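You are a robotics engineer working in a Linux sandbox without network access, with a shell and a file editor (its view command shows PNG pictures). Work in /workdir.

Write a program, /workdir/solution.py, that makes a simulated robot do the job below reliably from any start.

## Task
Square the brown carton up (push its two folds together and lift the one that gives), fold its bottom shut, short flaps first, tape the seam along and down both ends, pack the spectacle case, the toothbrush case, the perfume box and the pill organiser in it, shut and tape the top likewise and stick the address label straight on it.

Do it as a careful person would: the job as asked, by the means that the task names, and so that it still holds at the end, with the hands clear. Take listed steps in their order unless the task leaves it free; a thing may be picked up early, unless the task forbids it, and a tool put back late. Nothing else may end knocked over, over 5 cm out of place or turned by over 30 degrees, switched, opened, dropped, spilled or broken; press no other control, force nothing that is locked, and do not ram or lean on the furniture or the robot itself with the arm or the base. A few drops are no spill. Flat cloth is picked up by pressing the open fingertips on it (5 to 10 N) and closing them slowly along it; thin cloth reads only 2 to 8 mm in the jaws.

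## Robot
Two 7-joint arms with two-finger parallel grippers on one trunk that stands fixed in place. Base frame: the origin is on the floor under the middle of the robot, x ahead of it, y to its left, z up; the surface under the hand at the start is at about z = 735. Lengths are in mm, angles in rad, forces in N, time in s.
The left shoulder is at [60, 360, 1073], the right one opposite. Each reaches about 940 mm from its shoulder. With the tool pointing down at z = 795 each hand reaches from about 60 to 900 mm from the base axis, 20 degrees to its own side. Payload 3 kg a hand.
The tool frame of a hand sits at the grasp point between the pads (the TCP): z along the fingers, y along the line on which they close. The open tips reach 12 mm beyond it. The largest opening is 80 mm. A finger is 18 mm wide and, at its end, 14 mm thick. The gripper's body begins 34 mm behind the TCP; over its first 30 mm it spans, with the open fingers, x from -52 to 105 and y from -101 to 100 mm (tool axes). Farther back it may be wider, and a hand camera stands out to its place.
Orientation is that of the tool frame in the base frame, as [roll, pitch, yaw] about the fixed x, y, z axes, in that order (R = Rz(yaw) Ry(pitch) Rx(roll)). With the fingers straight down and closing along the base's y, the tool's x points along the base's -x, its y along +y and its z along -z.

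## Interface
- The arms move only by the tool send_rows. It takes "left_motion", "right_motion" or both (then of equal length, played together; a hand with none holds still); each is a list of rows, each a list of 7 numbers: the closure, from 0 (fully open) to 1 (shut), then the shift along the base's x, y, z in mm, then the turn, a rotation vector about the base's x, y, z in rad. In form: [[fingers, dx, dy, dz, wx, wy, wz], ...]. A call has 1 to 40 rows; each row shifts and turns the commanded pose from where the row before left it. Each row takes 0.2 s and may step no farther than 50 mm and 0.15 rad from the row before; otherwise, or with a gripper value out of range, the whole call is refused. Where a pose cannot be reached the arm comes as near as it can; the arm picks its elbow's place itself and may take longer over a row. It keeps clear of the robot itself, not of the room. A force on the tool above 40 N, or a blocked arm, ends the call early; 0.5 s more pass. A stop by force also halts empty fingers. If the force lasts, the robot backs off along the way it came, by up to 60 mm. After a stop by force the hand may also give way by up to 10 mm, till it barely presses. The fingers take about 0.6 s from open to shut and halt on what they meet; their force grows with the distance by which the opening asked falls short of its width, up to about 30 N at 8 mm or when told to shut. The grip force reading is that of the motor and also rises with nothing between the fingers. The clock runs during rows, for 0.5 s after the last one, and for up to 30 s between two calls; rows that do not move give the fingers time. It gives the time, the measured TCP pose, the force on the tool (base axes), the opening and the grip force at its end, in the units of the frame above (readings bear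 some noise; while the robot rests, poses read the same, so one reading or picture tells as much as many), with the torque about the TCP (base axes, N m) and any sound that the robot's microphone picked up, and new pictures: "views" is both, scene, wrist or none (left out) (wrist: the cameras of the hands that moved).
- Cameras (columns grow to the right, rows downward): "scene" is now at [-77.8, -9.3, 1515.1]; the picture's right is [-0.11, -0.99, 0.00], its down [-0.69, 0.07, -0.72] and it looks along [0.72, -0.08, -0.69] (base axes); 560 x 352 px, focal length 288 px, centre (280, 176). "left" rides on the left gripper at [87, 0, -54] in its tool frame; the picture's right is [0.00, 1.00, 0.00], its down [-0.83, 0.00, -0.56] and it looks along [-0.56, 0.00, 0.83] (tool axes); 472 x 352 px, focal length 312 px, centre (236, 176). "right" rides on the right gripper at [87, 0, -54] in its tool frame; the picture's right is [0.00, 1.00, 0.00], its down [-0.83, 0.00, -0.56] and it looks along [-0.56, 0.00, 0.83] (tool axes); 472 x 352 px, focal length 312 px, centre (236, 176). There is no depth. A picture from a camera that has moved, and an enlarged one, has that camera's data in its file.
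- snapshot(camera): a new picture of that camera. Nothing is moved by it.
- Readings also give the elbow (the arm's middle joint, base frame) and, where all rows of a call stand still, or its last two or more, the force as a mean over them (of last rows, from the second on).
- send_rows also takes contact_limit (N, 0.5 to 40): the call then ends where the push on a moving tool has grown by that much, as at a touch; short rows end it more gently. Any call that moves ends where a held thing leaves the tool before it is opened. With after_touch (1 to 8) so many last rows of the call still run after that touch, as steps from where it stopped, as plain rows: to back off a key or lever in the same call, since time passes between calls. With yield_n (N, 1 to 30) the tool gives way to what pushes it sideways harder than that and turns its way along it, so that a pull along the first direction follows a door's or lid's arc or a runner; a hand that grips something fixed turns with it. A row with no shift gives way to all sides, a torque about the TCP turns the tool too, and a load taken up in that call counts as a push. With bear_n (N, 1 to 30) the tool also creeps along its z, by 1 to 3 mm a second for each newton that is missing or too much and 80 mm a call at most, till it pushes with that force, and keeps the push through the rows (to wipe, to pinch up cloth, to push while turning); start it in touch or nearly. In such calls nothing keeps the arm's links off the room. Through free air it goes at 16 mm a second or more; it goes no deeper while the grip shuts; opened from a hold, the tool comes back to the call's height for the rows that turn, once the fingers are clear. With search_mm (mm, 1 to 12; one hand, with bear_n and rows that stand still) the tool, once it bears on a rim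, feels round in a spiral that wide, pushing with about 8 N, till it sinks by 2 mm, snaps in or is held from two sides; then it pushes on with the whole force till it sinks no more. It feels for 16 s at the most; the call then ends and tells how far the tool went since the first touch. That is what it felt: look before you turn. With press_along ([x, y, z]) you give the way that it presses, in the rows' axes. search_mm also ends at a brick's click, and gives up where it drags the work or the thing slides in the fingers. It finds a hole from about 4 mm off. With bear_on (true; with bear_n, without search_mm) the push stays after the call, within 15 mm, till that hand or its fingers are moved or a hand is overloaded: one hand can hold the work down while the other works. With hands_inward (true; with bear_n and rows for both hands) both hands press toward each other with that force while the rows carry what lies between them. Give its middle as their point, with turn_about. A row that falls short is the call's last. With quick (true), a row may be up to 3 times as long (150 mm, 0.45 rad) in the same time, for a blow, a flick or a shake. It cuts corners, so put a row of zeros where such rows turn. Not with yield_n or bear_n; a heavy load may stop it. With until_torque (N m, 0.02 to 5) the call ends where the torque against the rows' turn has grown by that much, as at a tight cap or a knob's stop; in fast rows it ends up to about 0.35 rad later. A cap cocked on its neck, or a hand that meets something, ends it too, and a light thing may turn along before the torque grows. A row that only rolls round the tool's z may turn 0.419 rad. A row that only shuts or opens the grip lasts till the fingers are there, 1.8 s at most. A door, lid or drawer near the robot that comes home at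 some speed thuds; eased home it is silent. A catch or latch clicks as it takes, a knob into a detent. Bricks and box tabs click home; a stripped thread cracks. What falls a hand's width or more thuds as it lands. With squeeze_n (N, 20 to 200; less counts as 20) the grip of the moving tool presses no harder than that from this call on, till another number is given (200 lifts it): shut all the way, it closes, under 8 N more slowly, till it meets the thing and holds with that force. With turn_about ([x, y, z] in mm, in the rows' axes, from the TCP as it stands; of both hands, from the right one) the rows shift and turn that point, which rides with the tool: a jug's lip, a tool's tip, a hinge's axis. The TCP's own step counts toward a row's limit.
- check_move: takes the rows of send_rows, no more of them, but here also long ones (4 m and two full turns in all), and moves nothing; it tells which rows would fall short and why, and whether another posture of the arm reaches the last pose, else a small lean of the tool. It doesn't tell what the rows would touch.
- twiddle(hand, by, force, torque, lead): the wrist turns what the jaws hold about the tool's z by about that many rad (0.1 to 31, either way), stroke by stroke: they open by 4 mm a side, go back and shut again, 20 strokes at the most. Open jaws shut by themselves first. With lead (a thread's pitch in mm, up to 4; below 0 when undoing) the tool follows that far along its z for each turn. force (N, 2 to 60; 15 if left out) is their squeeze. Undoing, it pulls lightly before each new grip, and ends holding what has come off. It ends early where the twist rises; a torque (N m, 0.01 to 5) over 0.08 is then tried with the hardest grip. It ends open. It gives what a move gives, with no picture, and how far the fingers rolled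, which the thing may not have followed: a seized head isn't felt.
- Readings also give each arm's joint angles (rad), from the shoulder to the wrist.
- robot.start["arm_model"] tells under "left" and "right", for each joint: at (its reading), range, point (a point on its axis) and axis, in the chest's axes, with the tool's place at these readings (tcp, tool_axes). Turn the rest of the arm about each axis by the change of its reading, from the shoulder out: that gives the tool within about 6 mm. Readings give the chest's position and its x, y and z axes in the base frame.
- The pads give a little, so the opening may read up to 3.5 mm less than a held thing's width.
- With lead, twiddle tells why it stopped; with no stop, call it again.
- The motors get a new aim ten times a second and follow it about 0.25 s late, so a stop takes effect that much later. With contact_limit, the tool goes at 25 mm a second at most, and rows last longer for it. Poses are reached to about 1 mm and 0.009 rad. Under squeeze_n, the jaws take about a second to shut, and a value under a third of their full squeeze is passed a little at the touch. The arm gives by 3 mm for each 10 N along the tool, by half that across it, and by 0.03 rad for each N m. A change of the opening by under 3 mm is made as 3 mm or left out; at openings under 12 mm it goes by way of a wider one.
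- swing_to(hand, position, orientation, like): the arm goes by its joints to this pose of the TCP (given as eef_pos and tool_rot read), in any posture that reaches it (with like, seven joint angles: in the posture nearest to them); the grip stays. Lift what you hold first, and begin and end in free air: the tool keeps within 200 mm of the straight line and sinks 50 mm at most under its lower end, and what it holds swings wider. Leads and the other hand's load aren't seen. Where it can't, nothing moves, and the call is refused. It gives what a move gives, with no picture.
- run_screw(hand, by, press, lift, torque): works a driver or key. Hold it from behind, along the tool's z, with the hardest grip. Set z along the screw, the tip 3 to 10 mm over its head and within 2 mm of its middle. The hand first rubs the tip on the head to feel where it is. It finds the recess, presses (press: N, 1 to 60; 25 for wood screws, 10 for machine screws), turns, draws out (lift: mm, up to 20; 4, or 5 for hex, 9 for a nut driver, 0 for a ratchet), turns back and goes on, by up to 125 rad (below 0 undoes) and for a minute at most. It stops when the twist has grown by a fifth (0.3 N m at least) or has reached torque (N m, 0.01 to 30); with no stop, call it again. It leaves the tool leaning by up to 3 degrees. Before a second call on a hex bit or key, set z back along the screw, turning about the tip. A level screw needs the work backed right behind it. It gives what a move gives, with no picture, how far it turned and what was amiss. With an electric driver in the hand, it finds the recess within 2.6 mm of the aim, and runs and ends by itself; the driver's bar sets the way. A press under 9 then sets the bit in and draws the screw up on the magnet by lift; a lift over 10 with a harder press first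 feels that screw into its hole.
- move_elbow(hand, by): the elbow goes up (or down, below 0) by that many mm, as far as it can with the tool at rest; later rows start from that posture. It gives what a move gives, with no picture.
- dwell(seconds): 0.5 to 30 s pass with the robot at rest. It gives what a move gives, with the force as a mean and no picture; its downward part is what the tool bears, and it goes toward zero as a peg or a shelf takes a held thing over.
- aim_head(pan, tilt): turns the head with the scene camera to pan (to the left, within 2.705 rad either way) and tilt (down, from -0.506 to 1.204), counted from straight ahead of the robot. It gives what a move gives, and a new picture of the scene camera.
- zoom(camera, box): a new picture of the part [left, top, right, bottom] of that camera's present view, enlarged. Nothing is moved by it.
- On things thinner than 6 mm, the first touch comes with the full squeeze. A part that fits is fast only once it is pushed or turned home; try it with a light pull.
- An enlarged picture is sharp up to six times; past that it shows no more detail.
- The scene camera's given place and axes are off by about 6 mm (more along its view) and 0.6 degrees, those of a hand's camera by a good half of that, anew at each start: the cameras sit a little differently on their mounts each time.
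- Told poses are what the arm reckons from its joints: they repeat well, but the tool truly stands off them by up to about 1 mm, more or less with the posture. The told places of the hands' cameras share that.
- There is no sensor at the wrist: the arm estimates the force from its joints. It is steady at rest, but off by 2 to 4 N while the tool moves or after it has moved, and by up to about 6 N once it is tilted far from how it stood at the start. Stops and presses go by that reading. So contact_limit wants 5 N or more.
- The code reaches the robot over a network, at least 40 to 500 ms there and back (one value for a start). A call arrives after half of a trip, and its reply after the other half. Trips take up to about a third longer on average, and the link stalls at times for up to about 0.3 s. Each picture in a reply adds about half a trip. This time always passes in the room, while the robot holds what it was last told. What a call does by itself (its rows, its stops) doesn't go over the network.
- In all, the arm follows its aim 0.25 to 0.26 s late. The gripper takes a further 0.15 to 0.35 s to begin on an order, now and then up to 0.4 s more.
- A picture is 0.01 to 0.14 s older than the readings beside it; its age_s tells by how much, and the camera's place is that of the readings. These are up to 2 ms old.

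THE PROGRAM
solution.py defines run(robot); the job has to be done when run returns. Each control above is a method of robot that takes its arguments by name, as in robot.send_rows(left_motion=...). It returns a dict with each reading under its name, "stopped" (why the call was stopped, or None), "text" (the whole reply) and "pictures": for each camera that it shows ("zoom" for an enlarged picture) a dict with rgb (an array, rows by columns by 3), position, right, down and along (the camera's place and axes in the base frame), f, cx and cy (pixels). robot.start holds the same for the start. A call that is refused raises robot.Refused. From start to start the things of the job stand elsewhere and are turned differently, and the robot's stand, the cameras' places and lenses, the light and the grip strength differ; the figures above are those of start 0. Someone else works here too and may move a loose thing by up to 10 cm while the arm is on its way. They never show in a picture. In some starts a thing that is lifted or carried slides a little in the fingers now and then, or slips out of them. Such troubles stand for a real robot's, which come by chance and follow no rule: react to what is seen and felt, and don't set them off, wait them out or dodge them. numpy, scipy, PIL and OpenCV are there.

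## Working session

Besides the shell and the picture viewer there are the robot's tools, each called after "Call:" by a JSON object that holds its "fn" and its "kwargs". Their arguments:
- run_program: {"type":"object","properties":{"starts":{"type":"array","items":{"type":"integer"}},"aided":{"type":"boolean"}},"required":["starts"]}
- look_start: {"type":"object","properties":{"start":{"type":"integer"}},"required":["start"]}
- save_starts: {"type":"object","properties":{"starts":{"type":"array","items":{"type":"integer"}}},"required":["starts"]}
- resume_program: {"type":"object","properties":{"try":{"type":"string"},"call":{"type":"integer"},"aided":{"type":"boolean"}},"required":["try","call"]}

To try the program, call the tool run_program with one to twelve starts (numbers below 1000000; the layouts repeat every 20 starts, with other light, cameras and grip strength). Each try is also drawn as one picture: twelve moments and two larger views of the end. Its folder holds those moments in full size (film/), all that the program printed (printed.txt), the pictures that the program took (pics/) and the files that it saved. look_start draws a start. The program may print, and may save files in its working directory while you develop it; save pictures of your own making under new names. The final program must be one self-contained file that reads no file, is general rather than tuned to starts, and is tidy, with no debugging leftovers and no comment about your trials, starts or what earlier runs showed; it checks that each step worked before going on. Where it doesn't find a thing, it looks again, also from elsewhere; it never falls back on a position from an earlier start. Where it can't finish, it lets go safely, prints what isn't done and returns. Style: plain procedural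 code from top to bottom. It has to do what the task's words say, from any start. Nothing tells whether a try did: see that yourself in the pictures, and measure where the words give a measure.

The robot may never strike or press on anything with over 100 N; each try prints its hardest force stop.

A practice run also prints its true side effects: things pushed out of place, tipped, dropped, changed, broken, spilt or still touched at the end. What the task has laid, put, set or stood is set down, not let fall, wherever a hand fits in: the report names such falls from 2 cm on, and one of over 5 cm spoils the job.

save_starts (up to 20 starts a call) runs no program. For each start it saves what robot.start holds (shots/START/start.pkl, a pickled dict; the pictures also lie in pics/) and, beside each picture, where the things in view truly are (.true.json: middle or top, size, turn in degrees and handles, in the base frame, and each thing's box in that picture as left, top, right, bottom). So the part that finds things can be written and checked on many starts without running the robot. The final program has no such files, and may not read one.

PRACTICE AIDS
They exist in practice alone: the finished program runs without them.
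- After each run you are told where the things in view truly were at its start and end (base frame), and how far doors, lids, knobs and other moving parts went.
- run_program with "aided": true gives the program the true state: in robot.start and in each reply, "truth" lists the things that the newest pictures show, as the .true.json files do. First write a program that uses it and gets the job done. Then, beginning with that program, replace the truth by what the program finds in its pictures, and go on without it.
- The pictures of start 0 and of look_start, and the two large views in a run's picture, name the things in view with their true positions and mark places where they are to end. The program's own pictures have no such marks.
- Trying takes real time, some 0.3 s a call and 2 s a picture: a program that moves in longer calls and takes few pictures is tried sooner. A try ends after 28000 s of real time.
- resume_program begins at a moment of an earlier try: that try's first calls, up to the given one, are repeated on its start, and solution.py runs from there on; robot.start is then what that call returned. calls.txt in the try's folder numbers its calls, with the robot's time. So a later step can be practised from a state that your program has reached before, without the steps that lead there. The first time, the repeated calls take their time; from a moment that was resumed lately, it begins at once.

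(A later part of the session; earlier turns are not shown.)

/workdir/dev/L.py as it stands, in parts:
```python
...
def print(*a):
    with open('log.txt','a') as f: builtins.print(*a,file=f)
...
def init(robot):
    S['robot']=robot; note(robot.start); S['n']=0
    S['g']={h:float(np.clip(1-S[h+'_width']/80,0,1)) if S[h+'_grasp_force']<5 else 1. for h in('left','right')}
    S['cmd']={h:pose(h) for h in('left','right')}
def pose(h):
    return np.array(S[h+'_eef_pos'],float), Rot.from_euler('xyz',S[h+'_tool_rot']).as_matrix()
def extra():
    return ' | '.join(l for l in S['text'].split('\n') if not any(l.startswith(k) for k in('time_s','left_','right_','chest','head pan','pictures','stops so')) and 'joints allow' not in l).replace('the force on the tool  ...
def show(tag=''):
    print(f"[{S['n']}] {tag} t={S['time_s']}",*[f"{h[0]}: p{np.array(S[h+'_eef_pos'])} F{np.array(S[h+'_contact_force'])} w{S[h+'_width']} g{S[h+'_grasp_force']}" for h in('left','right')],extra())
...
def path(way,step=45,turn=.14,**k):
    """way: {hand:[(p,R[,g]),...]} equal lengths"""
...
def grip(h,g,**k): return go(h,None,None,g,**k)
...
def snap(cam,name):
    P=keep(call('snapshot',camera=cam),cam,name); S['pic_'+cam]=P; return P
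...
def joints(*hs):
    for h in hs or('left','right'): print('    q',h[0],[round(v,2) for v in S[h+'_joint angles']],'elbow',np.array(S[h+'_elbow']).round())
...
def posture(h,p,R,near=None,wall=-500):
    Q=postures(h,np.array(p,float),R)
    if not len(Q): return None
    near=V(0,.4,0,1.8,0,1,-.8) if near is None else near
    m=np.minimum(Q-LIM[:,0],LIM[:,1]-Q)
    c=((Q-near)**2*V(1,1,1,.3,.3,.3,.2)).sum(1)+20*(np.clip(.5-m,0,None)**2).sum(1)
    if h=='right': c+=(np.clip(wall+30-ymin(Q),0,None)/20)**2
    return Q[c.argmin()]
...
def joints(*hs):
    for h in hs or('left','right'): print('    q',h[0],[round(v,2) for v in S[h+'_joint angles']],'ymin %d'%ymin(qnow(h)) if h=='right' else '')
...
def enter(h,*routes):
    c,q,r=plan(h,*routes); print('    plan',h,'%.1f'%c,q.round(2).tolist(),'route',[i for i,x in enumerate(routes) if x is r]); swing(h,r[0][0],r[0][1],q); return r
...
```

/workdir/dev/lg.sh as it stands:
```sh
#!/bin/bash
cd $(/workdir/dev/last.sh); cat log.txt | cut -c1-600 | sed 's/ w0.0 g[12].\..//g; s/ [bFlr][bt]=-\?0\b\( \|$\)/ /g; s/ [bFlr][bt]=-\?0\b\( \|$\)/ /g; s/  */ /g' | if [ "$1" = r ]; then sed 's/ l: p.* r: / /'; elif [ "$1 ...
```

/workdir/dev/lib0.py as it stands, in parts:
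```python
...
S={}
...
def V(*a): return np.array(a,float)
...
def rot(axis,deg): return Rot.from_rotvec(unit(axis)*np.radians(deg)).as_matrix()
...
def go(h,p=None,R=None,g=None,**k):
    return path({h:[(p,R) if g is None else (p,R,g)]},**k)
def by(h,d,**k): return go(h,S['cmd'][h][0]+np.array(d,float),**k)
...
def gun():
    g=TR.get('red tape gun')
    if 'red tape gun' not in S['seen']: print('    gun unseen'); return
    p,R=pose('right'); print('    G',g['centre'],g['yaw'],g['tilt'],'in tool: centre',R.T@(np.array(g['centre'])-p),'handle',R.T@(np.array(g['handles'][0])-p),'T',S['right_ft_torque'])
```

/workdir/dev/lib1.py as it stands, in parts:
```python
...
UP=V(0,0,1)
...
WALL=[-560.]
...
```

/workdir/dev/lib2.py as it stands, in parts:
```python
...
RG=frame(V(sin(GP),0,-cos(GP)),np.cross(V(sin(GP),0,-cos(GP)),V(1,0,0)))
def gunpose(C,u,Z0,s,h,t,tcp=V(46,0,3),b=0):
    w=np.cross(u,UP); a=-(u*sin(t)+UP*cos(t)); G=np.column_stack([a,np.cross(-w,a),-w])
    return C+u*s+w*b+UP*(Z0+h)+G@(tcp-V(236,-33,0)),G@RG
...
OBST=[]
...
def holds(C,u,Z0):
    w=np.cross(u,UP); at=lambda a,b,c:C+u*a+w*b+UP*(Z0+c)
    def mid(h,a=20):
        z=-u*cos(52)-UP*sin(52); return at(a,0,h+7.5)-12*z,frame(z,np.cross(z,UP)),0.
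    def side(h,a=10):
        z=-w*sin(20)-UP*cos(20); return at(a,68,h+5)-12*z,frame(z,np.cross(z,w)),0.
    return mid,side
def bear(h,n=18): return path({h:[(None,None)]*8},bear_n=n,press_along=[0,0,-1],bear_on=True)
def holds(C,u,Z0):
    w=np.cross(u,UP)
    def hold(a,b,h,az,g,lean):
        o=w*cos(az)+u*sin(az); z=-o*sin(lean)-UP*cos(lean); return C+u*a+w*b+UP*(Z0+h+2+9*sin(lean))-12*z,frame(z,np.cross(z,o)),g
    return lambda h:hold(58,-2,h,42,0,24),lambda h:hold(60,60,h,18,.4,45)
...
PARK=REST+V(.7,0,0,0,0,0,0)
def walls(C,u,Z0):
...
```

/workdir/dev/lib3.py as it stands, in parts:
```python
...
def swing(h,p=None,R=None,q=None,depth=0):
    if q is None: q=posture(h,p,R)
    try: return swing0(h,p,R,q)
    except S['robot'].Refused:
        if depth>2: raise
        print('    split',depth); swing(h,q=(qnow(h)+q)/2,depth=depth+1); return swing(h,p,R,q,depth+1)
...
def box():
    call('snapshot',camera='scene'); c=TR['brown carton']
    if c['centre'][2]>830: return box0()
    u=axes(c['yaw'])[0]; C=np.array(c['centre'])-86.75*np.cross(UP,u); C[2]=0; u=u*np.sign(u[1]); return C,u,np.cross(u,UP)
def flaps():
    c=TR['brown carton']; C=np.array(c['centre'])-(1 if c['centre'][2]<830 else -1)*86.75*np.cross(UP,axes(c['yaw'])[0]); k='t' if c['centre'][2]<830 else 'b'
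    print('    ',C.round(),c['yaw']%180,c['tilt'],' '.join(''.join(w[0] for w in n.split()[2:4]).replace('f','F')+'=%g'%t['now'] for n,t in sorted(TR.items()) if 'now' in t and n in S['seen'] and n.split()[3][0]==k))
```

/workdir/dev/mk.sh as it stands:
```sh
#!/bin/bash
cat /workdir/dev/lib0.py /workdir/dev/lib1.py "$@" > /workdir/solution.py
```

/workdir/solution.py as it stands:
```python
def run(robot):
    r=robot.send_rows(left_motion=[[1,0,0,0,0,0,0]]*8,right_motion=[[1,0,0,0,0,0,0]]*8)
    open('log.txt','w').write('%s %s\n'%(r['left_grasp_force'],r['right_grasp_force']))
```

```bash
cd /workdir && cat > dev/e39.py <<'E'
def run(robot):
    init(robot); WALL[0]=-600; Z0=839.5; S['g']['left']=0
    C,u,w=box(); flaps(); bear('left'); q0=V(1.35,.75,-1.5,1.8,1.86,.91,-1.52); OBST.append((C+UP*(Z0-90),u,V(124,89,95)))
    G=rot(UP,-87); Hd=V(809,-446,764); R=G@RG; A=46; P=Hd+G@V(A,0,2.5)
    grip('right',.45); enter('right',[(P+UP*150,R),(P,R)])
    path({'right':[(P+UP*30,R),(P,R)]},step=12)
    grip('right',1,squeeze_n=22); show('shut'); tcp=G.T@(pose('right')[0]-Hd); print(tcp)
    by('right',[0,0,10],step=3); by('right',[0,0,300],step=25); snap('right','x'); gun()
    gp=lambda s,h,t:gunpose(C,u,Z0,s,h,t,tcp); swing('right',*gp(-160,140,0),posture('right',*gp(-160,140,0),near=q0)); joints()
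    mid,side=holds(C,u,Z0)
    def to(*W,**k):
        path({'right':[gp(*x) for x in W]},**{'step':8,'turn':.06,**k})
        p,R=pose('right'); X=p+R@RG.T@(V(236,-33,0)-tcp)-C; F=np.array(S['right_contact_force'])
        print(W[-1],'roller %.1f %.0f F %.1f %.1f T %.2f'%(X@u,X[2]-Z0,F@u,F[2],S['right_ft_torque']@w),'w',S['right_width'],extra()[:150])
    T=-20
    to((-160,70,T),(-150,-66,T),step=20); joints('right'); to((-140,-66,T)); to((-127,-62,T),(-127,-35,T),step=4); to((-127,0,T),step=5); to((-127,14,T),(-121,18,T),(-111,16,T),(-100,11,T+5),step=5); to((-60,11,0),views='wrist'); gun()
    by('left',[0,0,35],step=15,views='scene'); flaps(); path({'left':[side(35),side(3)]},step=25); bear('left')
    to((60,11,15),(115,11,38),step=12); to((123,11,50),(128,7,56),(128,0,56)); to((128,-30,56),step=5); to((128,-62,56),step=5); joints('right'); to((170,-50,50),(170,60,45),step=20)
    by('left',UP*60+w*40); swing('left',q=PARK)
    swing('right',*gp(-160,150,0),posture('right',*gp(-160,150,0),near=q0)); snap('right','x'); gun(); enter('right',[(P+UP*300,R),(P,R)])
    go('right',P+UP*12,R,step=25); go('right',P-UP*6,R,contact_limit=6,step=2); grip('right',.4,squeeze_n=200); by('right',UP*150)
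    C,u,v=box(); walls(C,u,Z0); flaps()
E
dev/mk.sh dev/lib2.py dev/lib3.py dev/e39.py
```

```text
(no output)
```

Call:
{"fn": "resume_program", "kwargs": {"try": "057_start14", "call": 290, "aided": true}}

```text
start 14: the program ran to its end; ended at 711 s after 38 calls; force stops 0; side effects: none; picture: runs/061_start14/film.png
truly, at the start (base frame, mm): brown carton middle [713.0, -28.0, 737.0], turned -93.0 degrees; spectacle case middle [615.0, 276.0, 752.0], turned 95.0 degrees; brown carton inside top [668.0, -26.0, 823.0], turned -93.0 degrees; toothbrush case middle [673.0, -465.0, 748.0], turned -82.0 degrees; perfume box middle [703.0, 228.0, 753.0], turned -72.0 degrees; pill organiser middle [591.0, -396.0, 746.0], turned 77.0 degrees; address label middle [814.0, 200.0, 810.0], turned -93.0 degrees; brown carton back bottom flap middle [611.0, -193.0, 747.0], turned to 0.0 degrees (shut 90.0, open 0.0); brown carton back wall middle [705.0, -197.0, 747.0], turned to 178.0 degrees (shut 90.0, open 0.0); label feeder middle [840.0, 199.0, 772.0], turned -93.0 degrees; brown carton left bottom flap middle [625.0, 12.0, 744.0], turned to 0.0 degrees (shut 90.0, open 0.0); brown carton front bottom flap middle [619.0, -23.0, 737.0], turned to 0.0 degrees (shut 90.0, open 0.0); brown carton left wall middle [714.0, 7.0, 744.0], turned to 2.0 degrees (shut 90.0, open 0.0); brown carton back top flap middle [798.0, -202.0, 747.0], turned to 0.0 degrees (shut 90.0, open 0.0); brown carton left top flap middle [804.0, 3.0, 744.0], turned to 0.0 degrees (shut 90.0, open 0.0); brown carton front top flap middle [806.0, -32.0, 737.0], turned to 0.0 degrees (shut 90.0, open 0.0)
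truly, at the end (base frame, mm): brown carton middle [776.0, -34.0, 787.0], turned -46.0 degrees; perfume box middle [703.0, 228.0, 753.0], turned -72.0 degrees; address label middle [814.0, 201.0, 810.0], turned -93.0 degrees; brown carton right top flap middle [768.0, -151.0, 834.0], turned to 90.0 degrees (shut 90.0, open 0.0); brown carton right wall middle [798.0, -182.0, 787.0], turned to 89.8 degrees (shut 90.0, open 0.0); brown carton left wall middle [629.0, -7.0, 787.0], turned to 89.8 degrees (shut 90.0, open 0.0); brown carton back top flap middle [683.0, -125.0, 838.0], turned to 90.3 degrees (shut 90.0, open 0.0); brown carton left top flap middle [659.0, -38.0, 834.0], turned to 90.0 degrees (shut 90.0, open 0.0); brown carton front top flap middle [745.0, -64.0, 838.0], turned to 90.3 degrees (shut 90.0, open 0.0); brown carton back wall middle [651.0, -155.0, 787.0], turned to 90.2 degrees (shut 90.0, open 0.0); leaflet middle [1039.0, -129.0, 868.0], turned -96.0 degrees; label feeder middle [840.0, 199.0, 772.0], turned -93.0 degrees; red tape gun middle [831.0, -539.0, 764.0], turned -87.0 degrees; pack of tie-on tags middle [1052.0, -482.0, 752.0], turned -87.0 degrees
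truly, parts that move: brown carton back bottom flap turns from 90 (shut) to 0 (open) degrees: 0 at the start, 0 to 0 on the way, 0 at the end; brown carton back wall turns from 90 (shut) to 0 (open) degrees: 178 at the start, 90.2 to 178 on the way, 90.2 at the end; brown carton left bottom flap turns from 90 (shut) to 0 (open) degrees: 0 at the start, 0 to 89.7 on the way, 89.7 at the end; brown carton front bottom flap turns from 90 (shut) to 0 (open) degrees: 0 at the start, 0 to 0 on the way, 0 at the end; brown carton left wall turns from 90 (shut) to 0 (open) degrees: 2 at the start, 2 to 89.8 on the way, 89.8 at the end; brown carton back top flap turns from 90 (shut) to 0 (open) degrees: 0 at the start, 0 to 90.3 on the way, 90.3 at the end; brown carton left top flap turns from 90 (shut) to 0 (open) degrees: 0 at the start, 0 to 90 on the way, 90 at the end; brown carton front top flap turns from 90 (shut) to 0 (open) degrees: 0 at the start, 0 to 90.3 on the way, 90.3 at the end
```

```bash
cd /workdir && cat > dev/last.sh <<'E'
#!/bin/bash
ls -dt /workdir/runs/* | head -1
E
dev/lg.sh r; cp $(dev/last.sh)/walls.png m.png
```

```text
 [698. -92. 787.] 129.0 90 bt=90.3 Ft=90.3 lt=90 rt=90
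 plan right 0.7 [-0.08, 0.83, 0.0, 1.27, -0.57, 1.05, -1.41] route [0]
[6] shut t=637.5 p[ 811.3 -491.4 766.4] F[-0.9 1.3 1. ] w22.1 g19.2 
[45.5 -0.1 2.4]
 G [830.0, -540.0, 1074.0] -87.0 0 in tool: centre [ 42.9 -17.2 24.6] handle [-39.3 0.3 -18.8] T [0.1, 0.29, -0.14]
 q l [-0.07, 0.92, 0.72, 1.61, -0.23, 0.67, -1.18] 
 q r [1.09, 0.78, -1.37, 1.66, 1.9, 1.05, -1.54] ymin -365
(-150, -66, -20) roller -150.6 -66 F 1.8 -2.1 T -0.35 w 22.1 
 q r [0.68, 1.04, -0.99, 1.55, 2.17, 1.24, -1.56] ymin -379
(-140, -66, -20) roller -140.0 -66 F 1.1 -2.8 T -0.21 w 22.1 
(-127, -35, -20) roller -130.2 -36 F -2.0 -5.0 T -0.83 w 22.4 
(-127, 0, -20) roller -130.1 -1 F -2.1 -6.8 T -0.85 w 22.4 
(-100, 11, -15) roller -97.7 14 F 2.0 1.1 T 0.02 w 22.1 heard: rip
(-60, 11, 0) roller -59.2 14 F 0.4 4.3 T 0.06 w 22.1 heard: rip, rip
 G [765.0, -178.0, 992.0] 130.0 90 in tool: centre [ 44.6 -16. 25.6] handle [-38.7 -0.1 -17.6] T [0.05, 0.04, -0.14]
 [698. -92. 787.] 129.0 90 bt=90.3 Ft=90.3 lt=90
(115, 11, 38) roller 114.1 12 F 1.3 2.4 T -0.45 w 22.4 heard: rip, rip, rip, rip
(128, 0, 56) roller 130.6 5 F 10.7 12.9 T -0.60 w 22.1 
(128, -30, 56) roller 134.6 -21 F 19.7 16.4 T -0.71 w 25.7 
(128, -62, 56) roller 133.2 -49 F 22.9 18.5 T -1.57 w 29.7 
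 q r [2.12, 1.67, -1.29, 1.8, 2.61, -0.02, -1.94] ymin -238
(170, 60, 45) roller 169.8 60 F 0.3 -2.2 T 0.15 w 25.1 heard: snap
 G [828.0, -257.0, 1131.0] -133.0 88 in tool: centre [ 43.4 -17.9 22.3] handle [-41.2 -0.4 -19. ] T [0.02, -0.19, -0.17]
 plan right 0.8 [0.09, 0.71, -0.25, 1.12, -0.34, 1.27, -1.62] route [0]
 [714. -94. 787.] 134.0 90 bt=90.3 Ft=90.3 lt=90 rt=90
```

View /workdir/m.png

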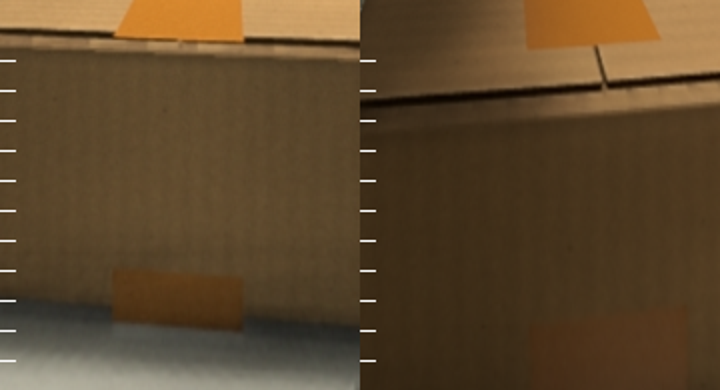

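```bash
cd /workdir && ls runs/061_start14/film runs/061_start14/pics | tail -40; tail -40 runs/061_start14/calls.txt | cut -c1-60 | head -28
```

```text
runs/061_start14/film:
00_621s.png
01_625s.png
02_625s.png
03_659s.png
04_659s.png
05_664s.png
06_664s.png
07_699s.png
08_699s.png
09_705s.png
10_705s.png
11_711s.png

runs/061_start14/pics:
347_scene.json
347_scene.png
355_right.json
355_right.png
363_right.json
363_right.png
364_scene.json
364_scene.png
375_right.json
375_right.png
382_scene.json
382_scene.png
384_left.json
384_left.png
386_right.json
386_right.png
289 621.3 s send_rows
290 624.7 s swing_to
291 624.9 s snapshot
292 627.2 s send_rows
293 628.5 s send_rows
294 631.6 s swing_to
295 635.1 s send_rows
296 637.5 s send_rows
297 639.0 s send_rows
298 642.0 s send_rows
299 642.2 s snapshot
300 646.5 s swing_to
301 649.8 s send_rows
302 650.8 s send_rows
303 653.7 s send_rows
304 655.8 s send_rows
305 659.3 s send_rows
306 662.4 s send_rows
307 663.7 s send_rows
308 665.7 s send_rows
309 667.9 s send_rows
310 673.8 s send_rows
311 676.6 s send_rows
312 678.5 s send_rows
313 680.6 s send_rows
314 684.3 s send_rows
315 685.5 s send_rows
316 689.2 s swing_to
```

```bash
cd /workdir && for f in e12 e15 e34 e36 e37; do echo "#### $f"; cat dev/$f.py; done; cat dev/fake.py
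```

```text
#### e12
def run(robot):
    init(robot)
    head(0,.72)
    c=np.array(TR['brown carton']['centre']); c[2]=0
    yaw=TR['brown carton']['yaw']+90
    Z=rot([0,0,1],yaw)
    yl=120; yr=-290; yd=-120; x=-3; G=.45; TIP=V(-9,0,12)
    def hands(A,C,ll,lr,Q=Z):
        RL=Q@rot([1,0,0],-ll)@frame([0,0,-1],[1,0,0]); RR=Q@rot([1,0,0],lr)@frame([0,0,-1],[-1,0,0])
        return (A-RL@TIP,RL,G),(C-RR@TIP,RR,G)
    def two(*W,**k):
        W=[hands(c+Z@V(x,yl-dl,zl),c+Z@V(x,yr+dr,zr),6,8) for dl,zl,dr,zr in W]; path({'left':[w[0] for w in W],'right':[w[1] for w in W]},**k)
    push=lambda:(S['left_contact_force'][1]-S['right_contact_force'][1])/2
    two((-10,830,-10,830)); two((-10,750,-10,750),step=20)
    zt={}
    for h in('left','right'):
        by(h,[0,0,-20],step=1.5,contact_limit=6); p,R=pose(h); zt[h]=(p+R@V(9,0,12))[2]; show('table %.1f'%zt[h]); by(h,[0,0,3])
    hl=zt['left']+2.5; hr=zt['right']+8.5
    two((-10,hl,-10,hr),(7,hl,7,hr),step=4); print(push())
    def dia(th,pre):
        t,a=np.radians([th,th*.415])
        return 240*(1-np.cos(a))+pre,hl+240*np.sin(a)+1,170*(1-np.cos(t-a))+pre,hr+170*np.sin(t-a)-3
    two(dia(6,7),dia(12,7),dia(20,6),dia(28,5),step=5); print(push())
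    two(dia(45,4),dia(60,3),step=10); print(push()); joints()
    dl,zl,dr,zr=dia(60,3); M=c+Z@V(x,(yl-dl+yr+dr)/2,(zl+zr)/2)
    def air(M,th,lean,roll,yaw):
        d=np.sqrt(240**2+170**2+2*240*170*np.cos(np.radians(th)))/2-2
        Q=rot([0,0,1],yaw)@rot([0,1,0],roll)
        return hands(M+Q@V(0,d,0),M+Q@V(0,-d,0),lean,lean,Q)
    def seq(a,b,n,tag,**k):
        W=[air(a[0]+(b[0]-a[0])*s,*[u+(v-u)*s for u,v in zip(a[1:],b[1:])]) for s in np.arange(1,n+1)/n]
        path({'left':[w[0] for w in W],'right':[w[1] for w in W]},views='scene',**k); print(tag,'%.1f'%push()); carton(); joints(); return b
    k=(M,60,7,0,yaw)
    Y=c[1]-60; X=c[0]-30
    k=seq(k,(V(X-30,Y,940),75,50,0,0),16,'up')
    k=seq(k,(V(X-50,Y,950),85,90,0,0),12,'lean')
    k=seq(k,(V(X-50,Y,950),95,90,90,0),20,'roll')
    k=seq(k,(V(X,Y,900),126,90,90,0),14,'over')
    k=seq(k,(V(X,Y,874),126,90,90,0),5,'down')
    k=seq(k,(V(X,Y,874),60,90,90,0),25,'rel')
    path({h:[(S['cmd'][h][0]+V(0,0,200),None)] for h in('left','right')}); joints()
    for h in('left','right'): swing(h,q=REST)
    head(0,.72); zoom_at('scene',[X,Y,900],300,'a'); carton()
    for n in S['seen']:
        if 'carton' in n: print(TR[n])
#### e15
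def run(robot):
    init(robot)
    C,u,v=box(); flaps(); call('dwell',seconds=30); C,u,v=box(); flaps()
    def tip(o,side,a,tau,rho=46):
        a,t=np.radians([a,tau]); z=-o*np.sin(t)-UP*np.cos(t); R=frame(z,np.cross(z,v*side))
        X=C+o*120+UP*918+rho*(-o*np.sin(a)+UP*np.cos(a))+(o*np.cos(a)+UP*np.sin(a))*(3.5+14*abs(np.cos(a+t)))-v*side*26
        return X-12*z,R,1.
    O={'left':u,'right':-u}
    T=lambda a:np.interp(a,[-20,30,128],[14,20,32])
    def route(h,side):
        p,R,g=tip(O[h],side,-20,T(-20)); return [(p+UP*70,R,g)]+[tip(O[h],side,a,T(a)) for a in(-20,30,60,90,125)]
    side=min((1,-1),key=lambda s:sum(plan(h,route(h,s))[0] for h in O))
    for h in O: grip(h,1); enter(h,route(h,side))
    both({h:[route(h,side)[1]] for h in O},step=20); a0=-20
    for a in(10,30,60,90,110,128):
        both({h:[tip(O[h],side,x,T(x)) for x in np.linspace(a0,a,5)[1:]] for h in O},views='scene'); a0=a; show('a=%d'%a); flaps()
    zoom_at('scene',C+UP*900,250,'a'); joints()
    both({h:[tip(O[h],side,x,T(x)) for x in(110,90,70,50)]+[route(h,side)[0]] for h in O},views='scene'); flaps(); zoom_at('scene',C+UP*900,250,'b')
    call('dwell',seconds=10); snap('scene','x'); flaps()
#### e34
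def splay(C,u,Z0,to=130):
    w=np.cross(u,UP)
    def tip(o,a,lean,rho=55):
        z=-o*sin(lean)-UP*cos(lean); R=frame(z,np.cross(z,o))
        n=-o*cos(a)+UP*sin(a); X=C+o*85+UP*Z0+rho*(o*sin(a)+UP*cos(a))+n*9*abs(cos(a+lean))
        return X-12*z,R,1.
    O={'left':w,'right':-w}; T=lambda a:np.interp(a,[0,60,130],[10,0,15])
    def route(h):
        p,R,g=tip(O[h],-10,T(-10),65); return [(p+UP*70,R,g),(p,R,g)]+[tip(O[h],a,T(a),np.interp(a,[0,60],[65,55])) for a in(15,30,45,60,75,90,110,to)]
    for h in O: grip(h,1); enter(h,route(h))
    for i in(1,3,5,7,8,9):
        both({h:route(h)[max(1,i-1) if i<8 else i:i+1] for h in O},views='scene',step=12); show('i=%d'%i); flaps()
    zoom_at('scene',C+UP*830,250,'a2')
    both({h:[route(h)[k] for k in(8,7,5)]+[(route(h)[5][0]+UP*120,None)] for h in O},views='scene'); flaps()
def run(robot):
    init(robot); WALL[0]=-560
    for h in('left','right'): swing(h,q=REST)
    C,u,v=box(); flaps()
    W={h:fliproute(h,C,u,C,92,1) for h in('left','right')}
    for h in W: grip(h,.55); enter(h,W[h])
    part=lambda i,j,**k:(both({h:W[h][i:j] for h in W},views='scene',**k),show('%d'%j),flaps())
    part(1,2,step=20); part(2,3,step=4); part(3,5,step=8,turn=.04); part(5,11); zoom_at('scene',C+UP*930,300,'a1'); part(11,17); part(17,18,step=10,turn=.04); part(18,19,step=3); part(19,21,step=8)
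    for h in W: swing(h,q=REST)
    C,u,v=box(); flaps(); reyaw(C,u,V(700,-130,0),125,839.5); C,u,v=box(); flaps()
    splay(C,u,839.5)
    for h in W: swing(h,q=REST)
    zoom_at('scene',C+UP*830,250,'a3'); box(); flaps()
#### e36
def splay(C,u,Z0,to=130):
    w=np.cross(u,UP)
    def tip(o,a,lean,rho=55):
        z=-o*sin(lean)-UP*cos(lean); R=frame(z,np.cross(z,o))
        n=-o*cos(a)+UP*sin(a); X=C+o*85+UP*Z0+rho*(o*sin(a)+UP*cos(a))+n*(9*abs(cos(a+lean)))-o*max(0,lean-a)*.3
        return X-12*z,R,1.
    w=w*np.sign(w[1]); O={'left':w,'right':-w}; T=lambda h,a:np.interp(a,[0,60,130],[30,10,10] if O[h][0]<0 else [0,-5,-5])
    def route(h):
        p,R,g=tip(O[h],-10,T(h,-10),65); return [(p+UP*60+O[h]*(80 if O[h][0]<0 else 0),R,g),(p,R,g)]+[tip(O[h],a,T(h,a),np.interp(a,[0,60],[65,55])) for a in(15,30,45,60,75,90,110,to)]
    for h in O: grip(h,1); enter(h,route(h))
    both({h:[(route(h)[1][0]+UP*45,None)] for h in O}); show('near')
    for i in(1,3,5,7,8,9):
        both({h:route(h)[max(1,i-1) if i<8 else i:i+1] for h in O},views='scene',step=12); show('i=%d'%i); flaps()
    zoom_at('scene',C+UP*830,250,'a2')
    both({h:[route(h)[k] for k in(8,7,5)]+[(route(h)[5][0]+UP*120,None)] for h in O},views='scene'); flaps()

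def reyaw2(C,u,C2,psi2,Z0):
    psi=yaw_of(u); opts={}
    for h in('left','right'):
        routes=[]
        for turn in((psi2-psi)%180,(psi2-psi)%180-180):
            if abs(turn)>100: continue
            for side in(1,-1):
                def at(s,dz=0):
                    uu,w=axes(psi+turn*s); return (C+(C2-C)*s+uu*side*121.7+UP*(Z0+50+dz),frame(-UP,uu))
                r=[at(0,70)]+[at(s) for s in np.linspace(0,1,9)]+[at(1,70)]; routes+=[r,flipped(r)]
        opts[h]=(plan(h,*routes)[0],routes)
    h=min(opts,key=lambda h:opts[h][0]); grip(h,.4); r=enter(h,*opts[h][1])
    go(h,*r[1],step=20); grip(h,1); path({h:r[2:-1]},step=15,turn=.08); show('dragged'); grip(h,.4); go(h,*r[-1]); swing(h,q=REST)
def pack(h,name,C,u,lane,lean,depth):
    snap('scene','x'); t=TR[name]; L,Wd,H=t['size']; a=axes(t['yaw'])[0]; w=np.cross(u,UP); routes=[]
    P=V(*t['centre'][:2],735+H-depth+12); o=w*np.sign(lane); z=o*sin(lean)-UP*cos(lean)
    low=(42+(85-abs(lane))*sin(lean))/cos(lean)
    for s1 in(1,-1):
        for s2 in(1,-1):
            R=frame(-UP,np.cross(-UP,a*s1)); R2=frame(z,np.cross(z,u*s2)); X=C+w*lane-u*s2*10+UP*(839.5-low)-12*z
            hi=lambda p:V(p[0],p[1],1000)
            routes.append([(P+UP*100,R),(P,R),(hi(P),R),(hi(X),R2),(X+UP*25,R2),(X,R2)])
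    grip(h,1-(Wd+24)/80); r=enter(h,*routes); go(h,*r[1],step=25); call('dwell',seconds=.5); f0=S[h+'_contact_force'][2]
    grip(h,1,squeeze_n=20); by(h,UP*20,step=10); call('dwell',seconds=.5); print(name,'width',S[h+'_width'],'grip',S[h+'_grasp_force'],'weight',f0-S[h+'_contact_force'][2])
    path({h:r[2:5]},step=35); go(h,r[5][0]-UP*3,step=3,contact_limit=6,views='scene'); show('down'); print('   ',TR[name]['centre'],TR[name]['tilt'],'short of',pose(h)[0][2]-r[5][0][2])
    grip(h,1-(Wd+8)/80,squeeze_n=200); go(h,r[3][0],step=25); swing(h,q=REST); snap('scene','x')
    d=np.array(TR[name]['centre'])-C; print('    ->',d@u,d@w,d[2],TR[name]['yaw'],TR[name]['tilt']); flaps()
def run(robot):
    init(robot); WALL[0]=-560
    C,u,v=box(); flaps(); splay(C,u,839.5)
    for h in('left','right'): swing(h,q=REST)
    zoom_at('scene',C+UP*830,250,'a3'); C,u,v=box(); flaps()
    pack('left','spectacle case',C,u,38,20,12); pack('left','perfume box',C,u,-42,20,12)
    pack('right','toothbrush case',C,u,38,12,14); pack('right','pill organiser',C,u,-42,12,13)
    zoom_at('scene',C+UP*830,250,'a4'); C,u,v=box(); reyaw2(C,u,V(700,-130,0),125,839.5); C,u,v=box(); flaps(); zoom_at('scene',C+UP*830,250,'a5')
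#### e37
def reyaw2(C,u,C2,psi2,Z0):
    psi=yaw_of(u); opts={}
    for h in('left','right'):
        routes=[]
        for turn in((psi2-psi)%180,(psi2-psi)%180-180):
            if abs(turn)>100: continue
            for side in(1,-1):
                def at(s,dz=0):
                    uu,w=axes(psi+turn*s); return (C+(C2-C)*s+uu*side*121.7+UP*(Z0+50+dz),frame(-UP,uu))
                r=[at(0,70)]+[at(s) for s in np.linspace(0,1,9)]+[at(1,70)]; routes+=[r,flipped(r)]
        opts[h]=(plan(h,*routes)[0],routes)
    h=min(opts,key=lambda h:opts[h][0]); grip(h,.4); r=enter(h,*opts[h][1])
    go(h,*r[1],step=20); grip(h,1); path({h:r[2:-1]},step=15,turn=.08); show('dragged'); grip(h,.4); go(h,*r[-1]); swing(h,q=REST)
def closing(C,u,Z0,a0):
    w=np.cross(u,UP); at=lambda a,b,c:C+u*a+w*b+UP*(Z0+c)
    def K(depth,b,h,g,pitch,roll=0):
        x=UP*cos(roll)-w*sin(roll); z=-u*cos(pitch)-x*sin(pitch)
        return at(120-depth,b,h)-12*z,frame(z,np.cross(z,x)),g
    KS=[K(d,40,h+8.5,1,15) for d,h in[(-25,110),(-15,58),(0,58),(34,54),(34,25),(34,-8)]]
    z=w*sin(25)-UP*cos(25); RH=frame(z,np.cross(z,w)); TH=V(-9,-40*np.sign(RH[:,1]@u),12)
    HS=[(at(d-120,b,h)-RH@TH,RH,0.) for d,b,h in[(-15,10,110),(-15,10,62),(-3,10,62),(29,10,55),(52,6,35),(56,6,29),(63,2,11),(80,2,7),(80,2,-6)]]
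    F=lambda a,g,d=33:K(d,85-68*sin(a)+1.75*cos(a),68*cos(a)+1.75*sin(a),g,8,a)
    KP=[K(-20,40,25,1,15),F(a0,.3,-20),F(a0,.3)]
    KF=[F(a,1) for a in np.linspace(a0,62,int((62-a0)/8)+1)[1:]]
    KO=[F(62,.75),F(62,.75,-20),K(-20,0,40,0,20),K(30,0,25,0,20),K(30,0,3,0,20)]
    RP=frame(-UP,np.cross(-UP,-u))
    P=lambda b,h,a=50:(at(a,b,h+12),RP,0.)
    HU=[(HS[-1][0]-w*15+UP*25,RH,0.),(HS[-1][0]-w*15+UP*125,RH,0.)]
    def Q(a,ins,gap):
        r=lambda a:w*sin(a)+UP*cos(a); n=lambda a:w*cos(a)-UP*sin(a); l=a*.45
        return at(50,-85,0)+r(a)*85-n(a)*3.5+n(l)*(40-gap)-r(l)*(ins-12),frame(-r(l),np.cross(-r(l),-u)),0.
    HP=[P(-57,120)]*(a0<-20)+[Q(a0,-35,16),Q(a0,22,16)]+[Q(a,16-a/10,0) for a in np.arange(a0+10,-4,10)]+[P(40-(85-70*sin(a)+3.5*cos(a)),70*cos(a)+3.5*sin(a)) for a in(10,20,32,43)]+[P(0,36),P(0,3)]
    return at,KS,KP,KF,KO,HS,HU,HP,P
def close(C,u,Z0,a0):
    at,KS,KP,KF,KO,HS,HU,HP,P=closing(C,u,Z0,a0); w=np.cross(u,UP)
    grip('left',1); grip('right',0); n=2+(a0<-20)
    enter('left',KS+KP+KF+KO); enter('right',HS+HU+HP)
    both({'left':KS[1:4],'right':HS[1:4]},step=10,views='scene'); show('short'); flaps()
    both({'left':KS[4:6],'right':HS[4:6]},step=10,views='scene'); show('short'); flaps()
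    path({'right':HS[6:]},step=6,views='scene'); show('short'); flaps()
    path({'left':KP},step=20); grip('left',1,views='scene'); show('pinch'); flaps(); zoom_at('scene',at(0,0,0),300,'a1')
    k=len(KF)//2
    for part in(KF[:k],KF[k:]):
        path({'left':part},step=6,views='scene'); show('long1'); flaps()
        if S['stopped']: return
    path({'right':HU+HP[:n]},step=30,views='scene'); show('over2'); flaps(); zoom_at('scene',at(0,0,0),300,'a2')
    path({'right':HP[n:-6]},step=8,views='scene'); show('long2'); flaps()
    path({'right':HP[-6:-1]},step=8,views='scene'); show('long2'); flaps()
    if S['stopped']: return
    grip('left',.75); path({'left':KO[:2]},step=10); path({'right':HP[-1:]},step=6,views='scene'); show('both'); flaps()
    path({'left':KO[2:4]},step=20); path({'left':KO[4:]},step=4)
    path({'right':[P(0,40),P(0,40,-85),P(0,10,-85)]},step=30); go('right',*P(0,-1,-85),step=3,views='scene'); flaps()
    return P
def tape_route(T=56): return [(-160,70,0),(-150,-62,0),(-140,-62,0),(-128,-62,0),(-128,-5,0),(-129,7,0),(-124,11,0),(-110,11,0),(-60,11,0),(60,11,15),(115,11,T-22),(123,11,T-10),(129,7,T-3),(129,0,T),(129,-62,T),(170,-50,T-8),(170,60,T-15)]
def run(robot):
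    init(robot); WALL[0]=-600; Z0=839.5
    C,u,w=box(); reyaw2(C,u,V(690,-85,0),127,Z0); C,u,w=box() if 'Fake' not in str(type(robot)) else (V(690,-85,0),*axes(127)); P=close(C,u,Z0,-67); C,u,w=box() if 'Fake' not in str(type(robot)) else (C,u,w); mid,side=holds(C,u,Z0); tcp=V(46,0,1)
    OBST.append((C+UP*(Z0-90),u,V(124,89,95))); q0=V(1.35,.75,-1.5,1.8,1.86,.91,-1.52)
    route=[gunpose(C,u,Z0,*x,tcp) for x in tape_route()]; qg=posture('right',*route[0],near=q0)
    by('left',[0,0,20]); by('left',u*80+UP*100); OTHER['left']=[sweep('right',qg,route,True)]; c,qs,_=plan('left',[side(0)]); OTHER['left']=[]; print('plan side',c,qs.round(2))
    top=(mid(120)[0]+u*60+w*40,mid(0)[1]); q=track('left',qs,dense([x[:2] for x in[side(0),side(35),mid(35),mid(0),top]]))[-1,0]; swing('left',*top,q)
    path({'left':[mid(30),mid(4)]},step=20); bear('left'); show('K')
    go('right',*P(0,130,-85)); swing('right',q=REST); box(); flaps()
    g=TR.get('red tape gun',dict(yaw=-87,handles=[[809,-446,764]])); print(g)
    G=rot(UP,g['yaw']); Hd=np.array(g['handles'][0]); R=G@RG; P=Hd+G@V(46,0,0)
    grip('right',.4); enter('right',[(P+UP*150,R),(P,R)])
    go('right',P+UP*16,R,step=20); go('right',P-UP*6,R,contact_limit=6,step=2)
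    grip('right',1,squeeze_n=20); show('shut'); tcp=G.T@(pose('right')[0]-Hd); print(tcp)
    by('right',[0,0,10],step=3); by('right',[0,0,300],step=25)
    gp=lambda s,h,t:gunpose(C,u,Z0,s,h,t,tcp); swing('right',*gp(-160,140,0),posture('right',*gp(-160,140,0),near=q0)); joints()
    tape(C,u,Z0,tcp)
def tape(C,u,Z0,tcp):
    gp=lambda s,h,t:gunpose(C,u,Z0,s,h,t,tcp); mid,side=holds(C,u,Z0); w=np.cross(u,UP)
    def to(*W,**k):
        path({'right':[gp(*x) for x in W]},**{'step':8,'turn':.06,**k})
        p,R=pose('right'); X=p+R@RG.T@(V(236,-33,0)-tcp)-C; F=np.array(S['right_contact_force'])
        print(W[-1],'roller %.1f %.0f F %.1f %.1f T %.2f'%(X@u,X[2]-Z0,F@u,F[2],S['right_ft_torque']@w),'w',S['right_width'],extra()[:150])
    W=tape_route(); to(*W[:2],step=20); to(W[2]); to(W[3],step=3); to((-128,-35,0)); to(W[4]); to(*W[5:9])
    by('left',[0,0,35],step=15); path({'left':[side(35),side(3)]},step=25); bear('left')
    to(*W[9:11],step=12); to(*W[11:14]); to((129,-30,W[14][2])); to(W[14]); joints('right'); to(*W[15:],step=20)
    by('left',UP*60+w*40); swing('left',q=PARK)
    G=rot(UP,-87); P=V(809,-446,764)+G@tcp; R=G@RG; q0=V(1.35,.75,-1.5,1.8,1.86,.91,-1.52)
    swing('right',*gp(-160,150,0),posture('right',*gp(-160,150,0),near=q0)); enter('right',[(P+UP*300,R),(P,R)])
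    go('right',P+UP*12,R,step=25); go('right',P-UP*6,R,contact_limit=6,step=2); grip('right',.4,squeeze_n=200); by('right',UP*150)
    C,u,v=box(); walls(C,u,Z0); flaps()
"""offline kinematic stand-in: python3 dev/fake.py script [Cx Cy psi]"""
import sys,builtins,os,numpy as np
from scipy.spatial.transform import Rotation as Rot
class Fake:
    class Refused(Exception): pass
    def __init__(s,M,truth=None,q=None):
        s.M=M; s.q=q or {h:M['REST'].copy() for h in('left','right')}; s.cmd={h:M['chain'](h,s.q[h])[-1] for h in s.q}; s.g={h:0. for h in s.q}; s.truth=truth; s.t=0; s.n=0; s.start=s.state(); s.warn=[]
    def state(s,stop=None):
        r={'time_s':round(s.t,1),'stopped':stop,'text':'','truth':s.truth}
        P=dict(rgb=np.zeros((352,560,3),np.uint8),position=np.array([-78,0,1515.]),right=np.array([0,-1,0.]),down=np.array([-.69,0,-.72]),along=np.array([.72,0,-.69]),f=288,cx=280,cy=176)
        r['pictures']={k:P for k in('scene','left','right','zoom')}
        for h in s.q:
            p,R=s.M['chain'](h,s.q[h])[-1]
            r.update({h+'_eef_pos':p,h+'_tool_rot':Rot.from_matrix(R).as_euler('xyz'),h+'_contact_force':[0,0,0],h+'_ft_torque':[0,0,0],h+'_width':80*(1-s.g[h]),h+'_grasp_force':0,h+'_joint angles':list(s.q[h])})
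        return r
    def send_rows(s,left_motion=None,right_motion=None,**k):
        s.n+=1; M=s.M; T={}
        for h,rows in(('left',left_motion),('right',right_motion)):
            if not rows: continue
            P=[]
            for r in rows:
                p,R=s.cmd[h]; s.cmd[h]=(p+r[1:4],Rot.from_rotvec(r[4:]).as_matrix()@R); P.append(s.cmd[h]); s.g[h]=r[0]
            Q=M['track'](h,s.q[h],P)[:,0]; s.q[h]=Q[-1]; T[h]=Q
            miss=np.linalg.norm(M['chain'](h,Q)[-1][0]-np.array([p for p,R in P]),axis=1).max()
            m=np.minimum(Q-M['LIM'][:,0],M['LIM'][:,1]-Q).min(0); m[3]=min(m[3],Q[:,3].min()-.4)
            y=M['ymin'](Q).min() if h=='right' else 0
            if miss>2 or m.min()<.12 or y<M['WALL'][0]: s.say('call %d %s miss %.0f joint %d margin %.2f ymin %d'%(s.n,h,miss,m.argmin()+1,m.min(),y))
            n=len(rows)
        s.t+=.2*n+.5
        B={h:M['balls'](h,T[h] if h in T else s.q[h][None]) for h in s.q}
        d=np.linalg.norm(B['left'][:,:,None]-B['right'][:,None],axis=-1)-M['RAD'][:,None]-M['RAD']
        if d.min()<15: s.say('call %d arms %.0f balls %s'%(s.n,d.min(),np.unravel_index(d.argmin(),d.shape)[1:]))
        return s.state()
    def say(s,t): s.warn.append(t); builtins.print('  !!',t)
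    def swing_to(s,hand,position,orientation,like):
        s.n+=1; s.t+=3; s.q[hand]=np.array(like); s.cmd[hand]=s.M['chain'](hand,s.q[hand])[-1]; return s.state()
    def __getattr__(s,name):
        def f(**k): s.n+=1; return s.state()
        return f
if __name__=='__main__':
    src=''.join(open('/workdir/dev/'+f).read() for f in('lib0.py','lib1.py'))+''.join(open(f).read() for f in sys.argv[1].split(','))
    M={}; exec(src,M); M['print']=lambda *a:builtins.print(*a) if 'plan' in str(a[0]) else None
    x,y,psi=map(float,sys.argv[2:5]); os.chdir('/tmp')
    T=[dict(name='brown carton',centre=[x,y,871],yaw=psi,tilt=90),dict(name='brown carton inside',top=[x,y,916])]
    if len(sys.argv)>5:
        import json,glob; T=json.load(open(glob.glob('/workdir/shots/14/**/*scene.true.json',recursive=True)[0])); T=T['things'] if isinstance(T,dict) else T
        T=[t for t in T if 'carton' not in t['name']]+[dict(name='brown carton',centre=[x-86.75*np.sin(np.radians(psi)),y+86.75*np.cos(np.radians(psi)),787],yaw=psi,tilt=90)]
    M['run'](Fake(M,T))
```

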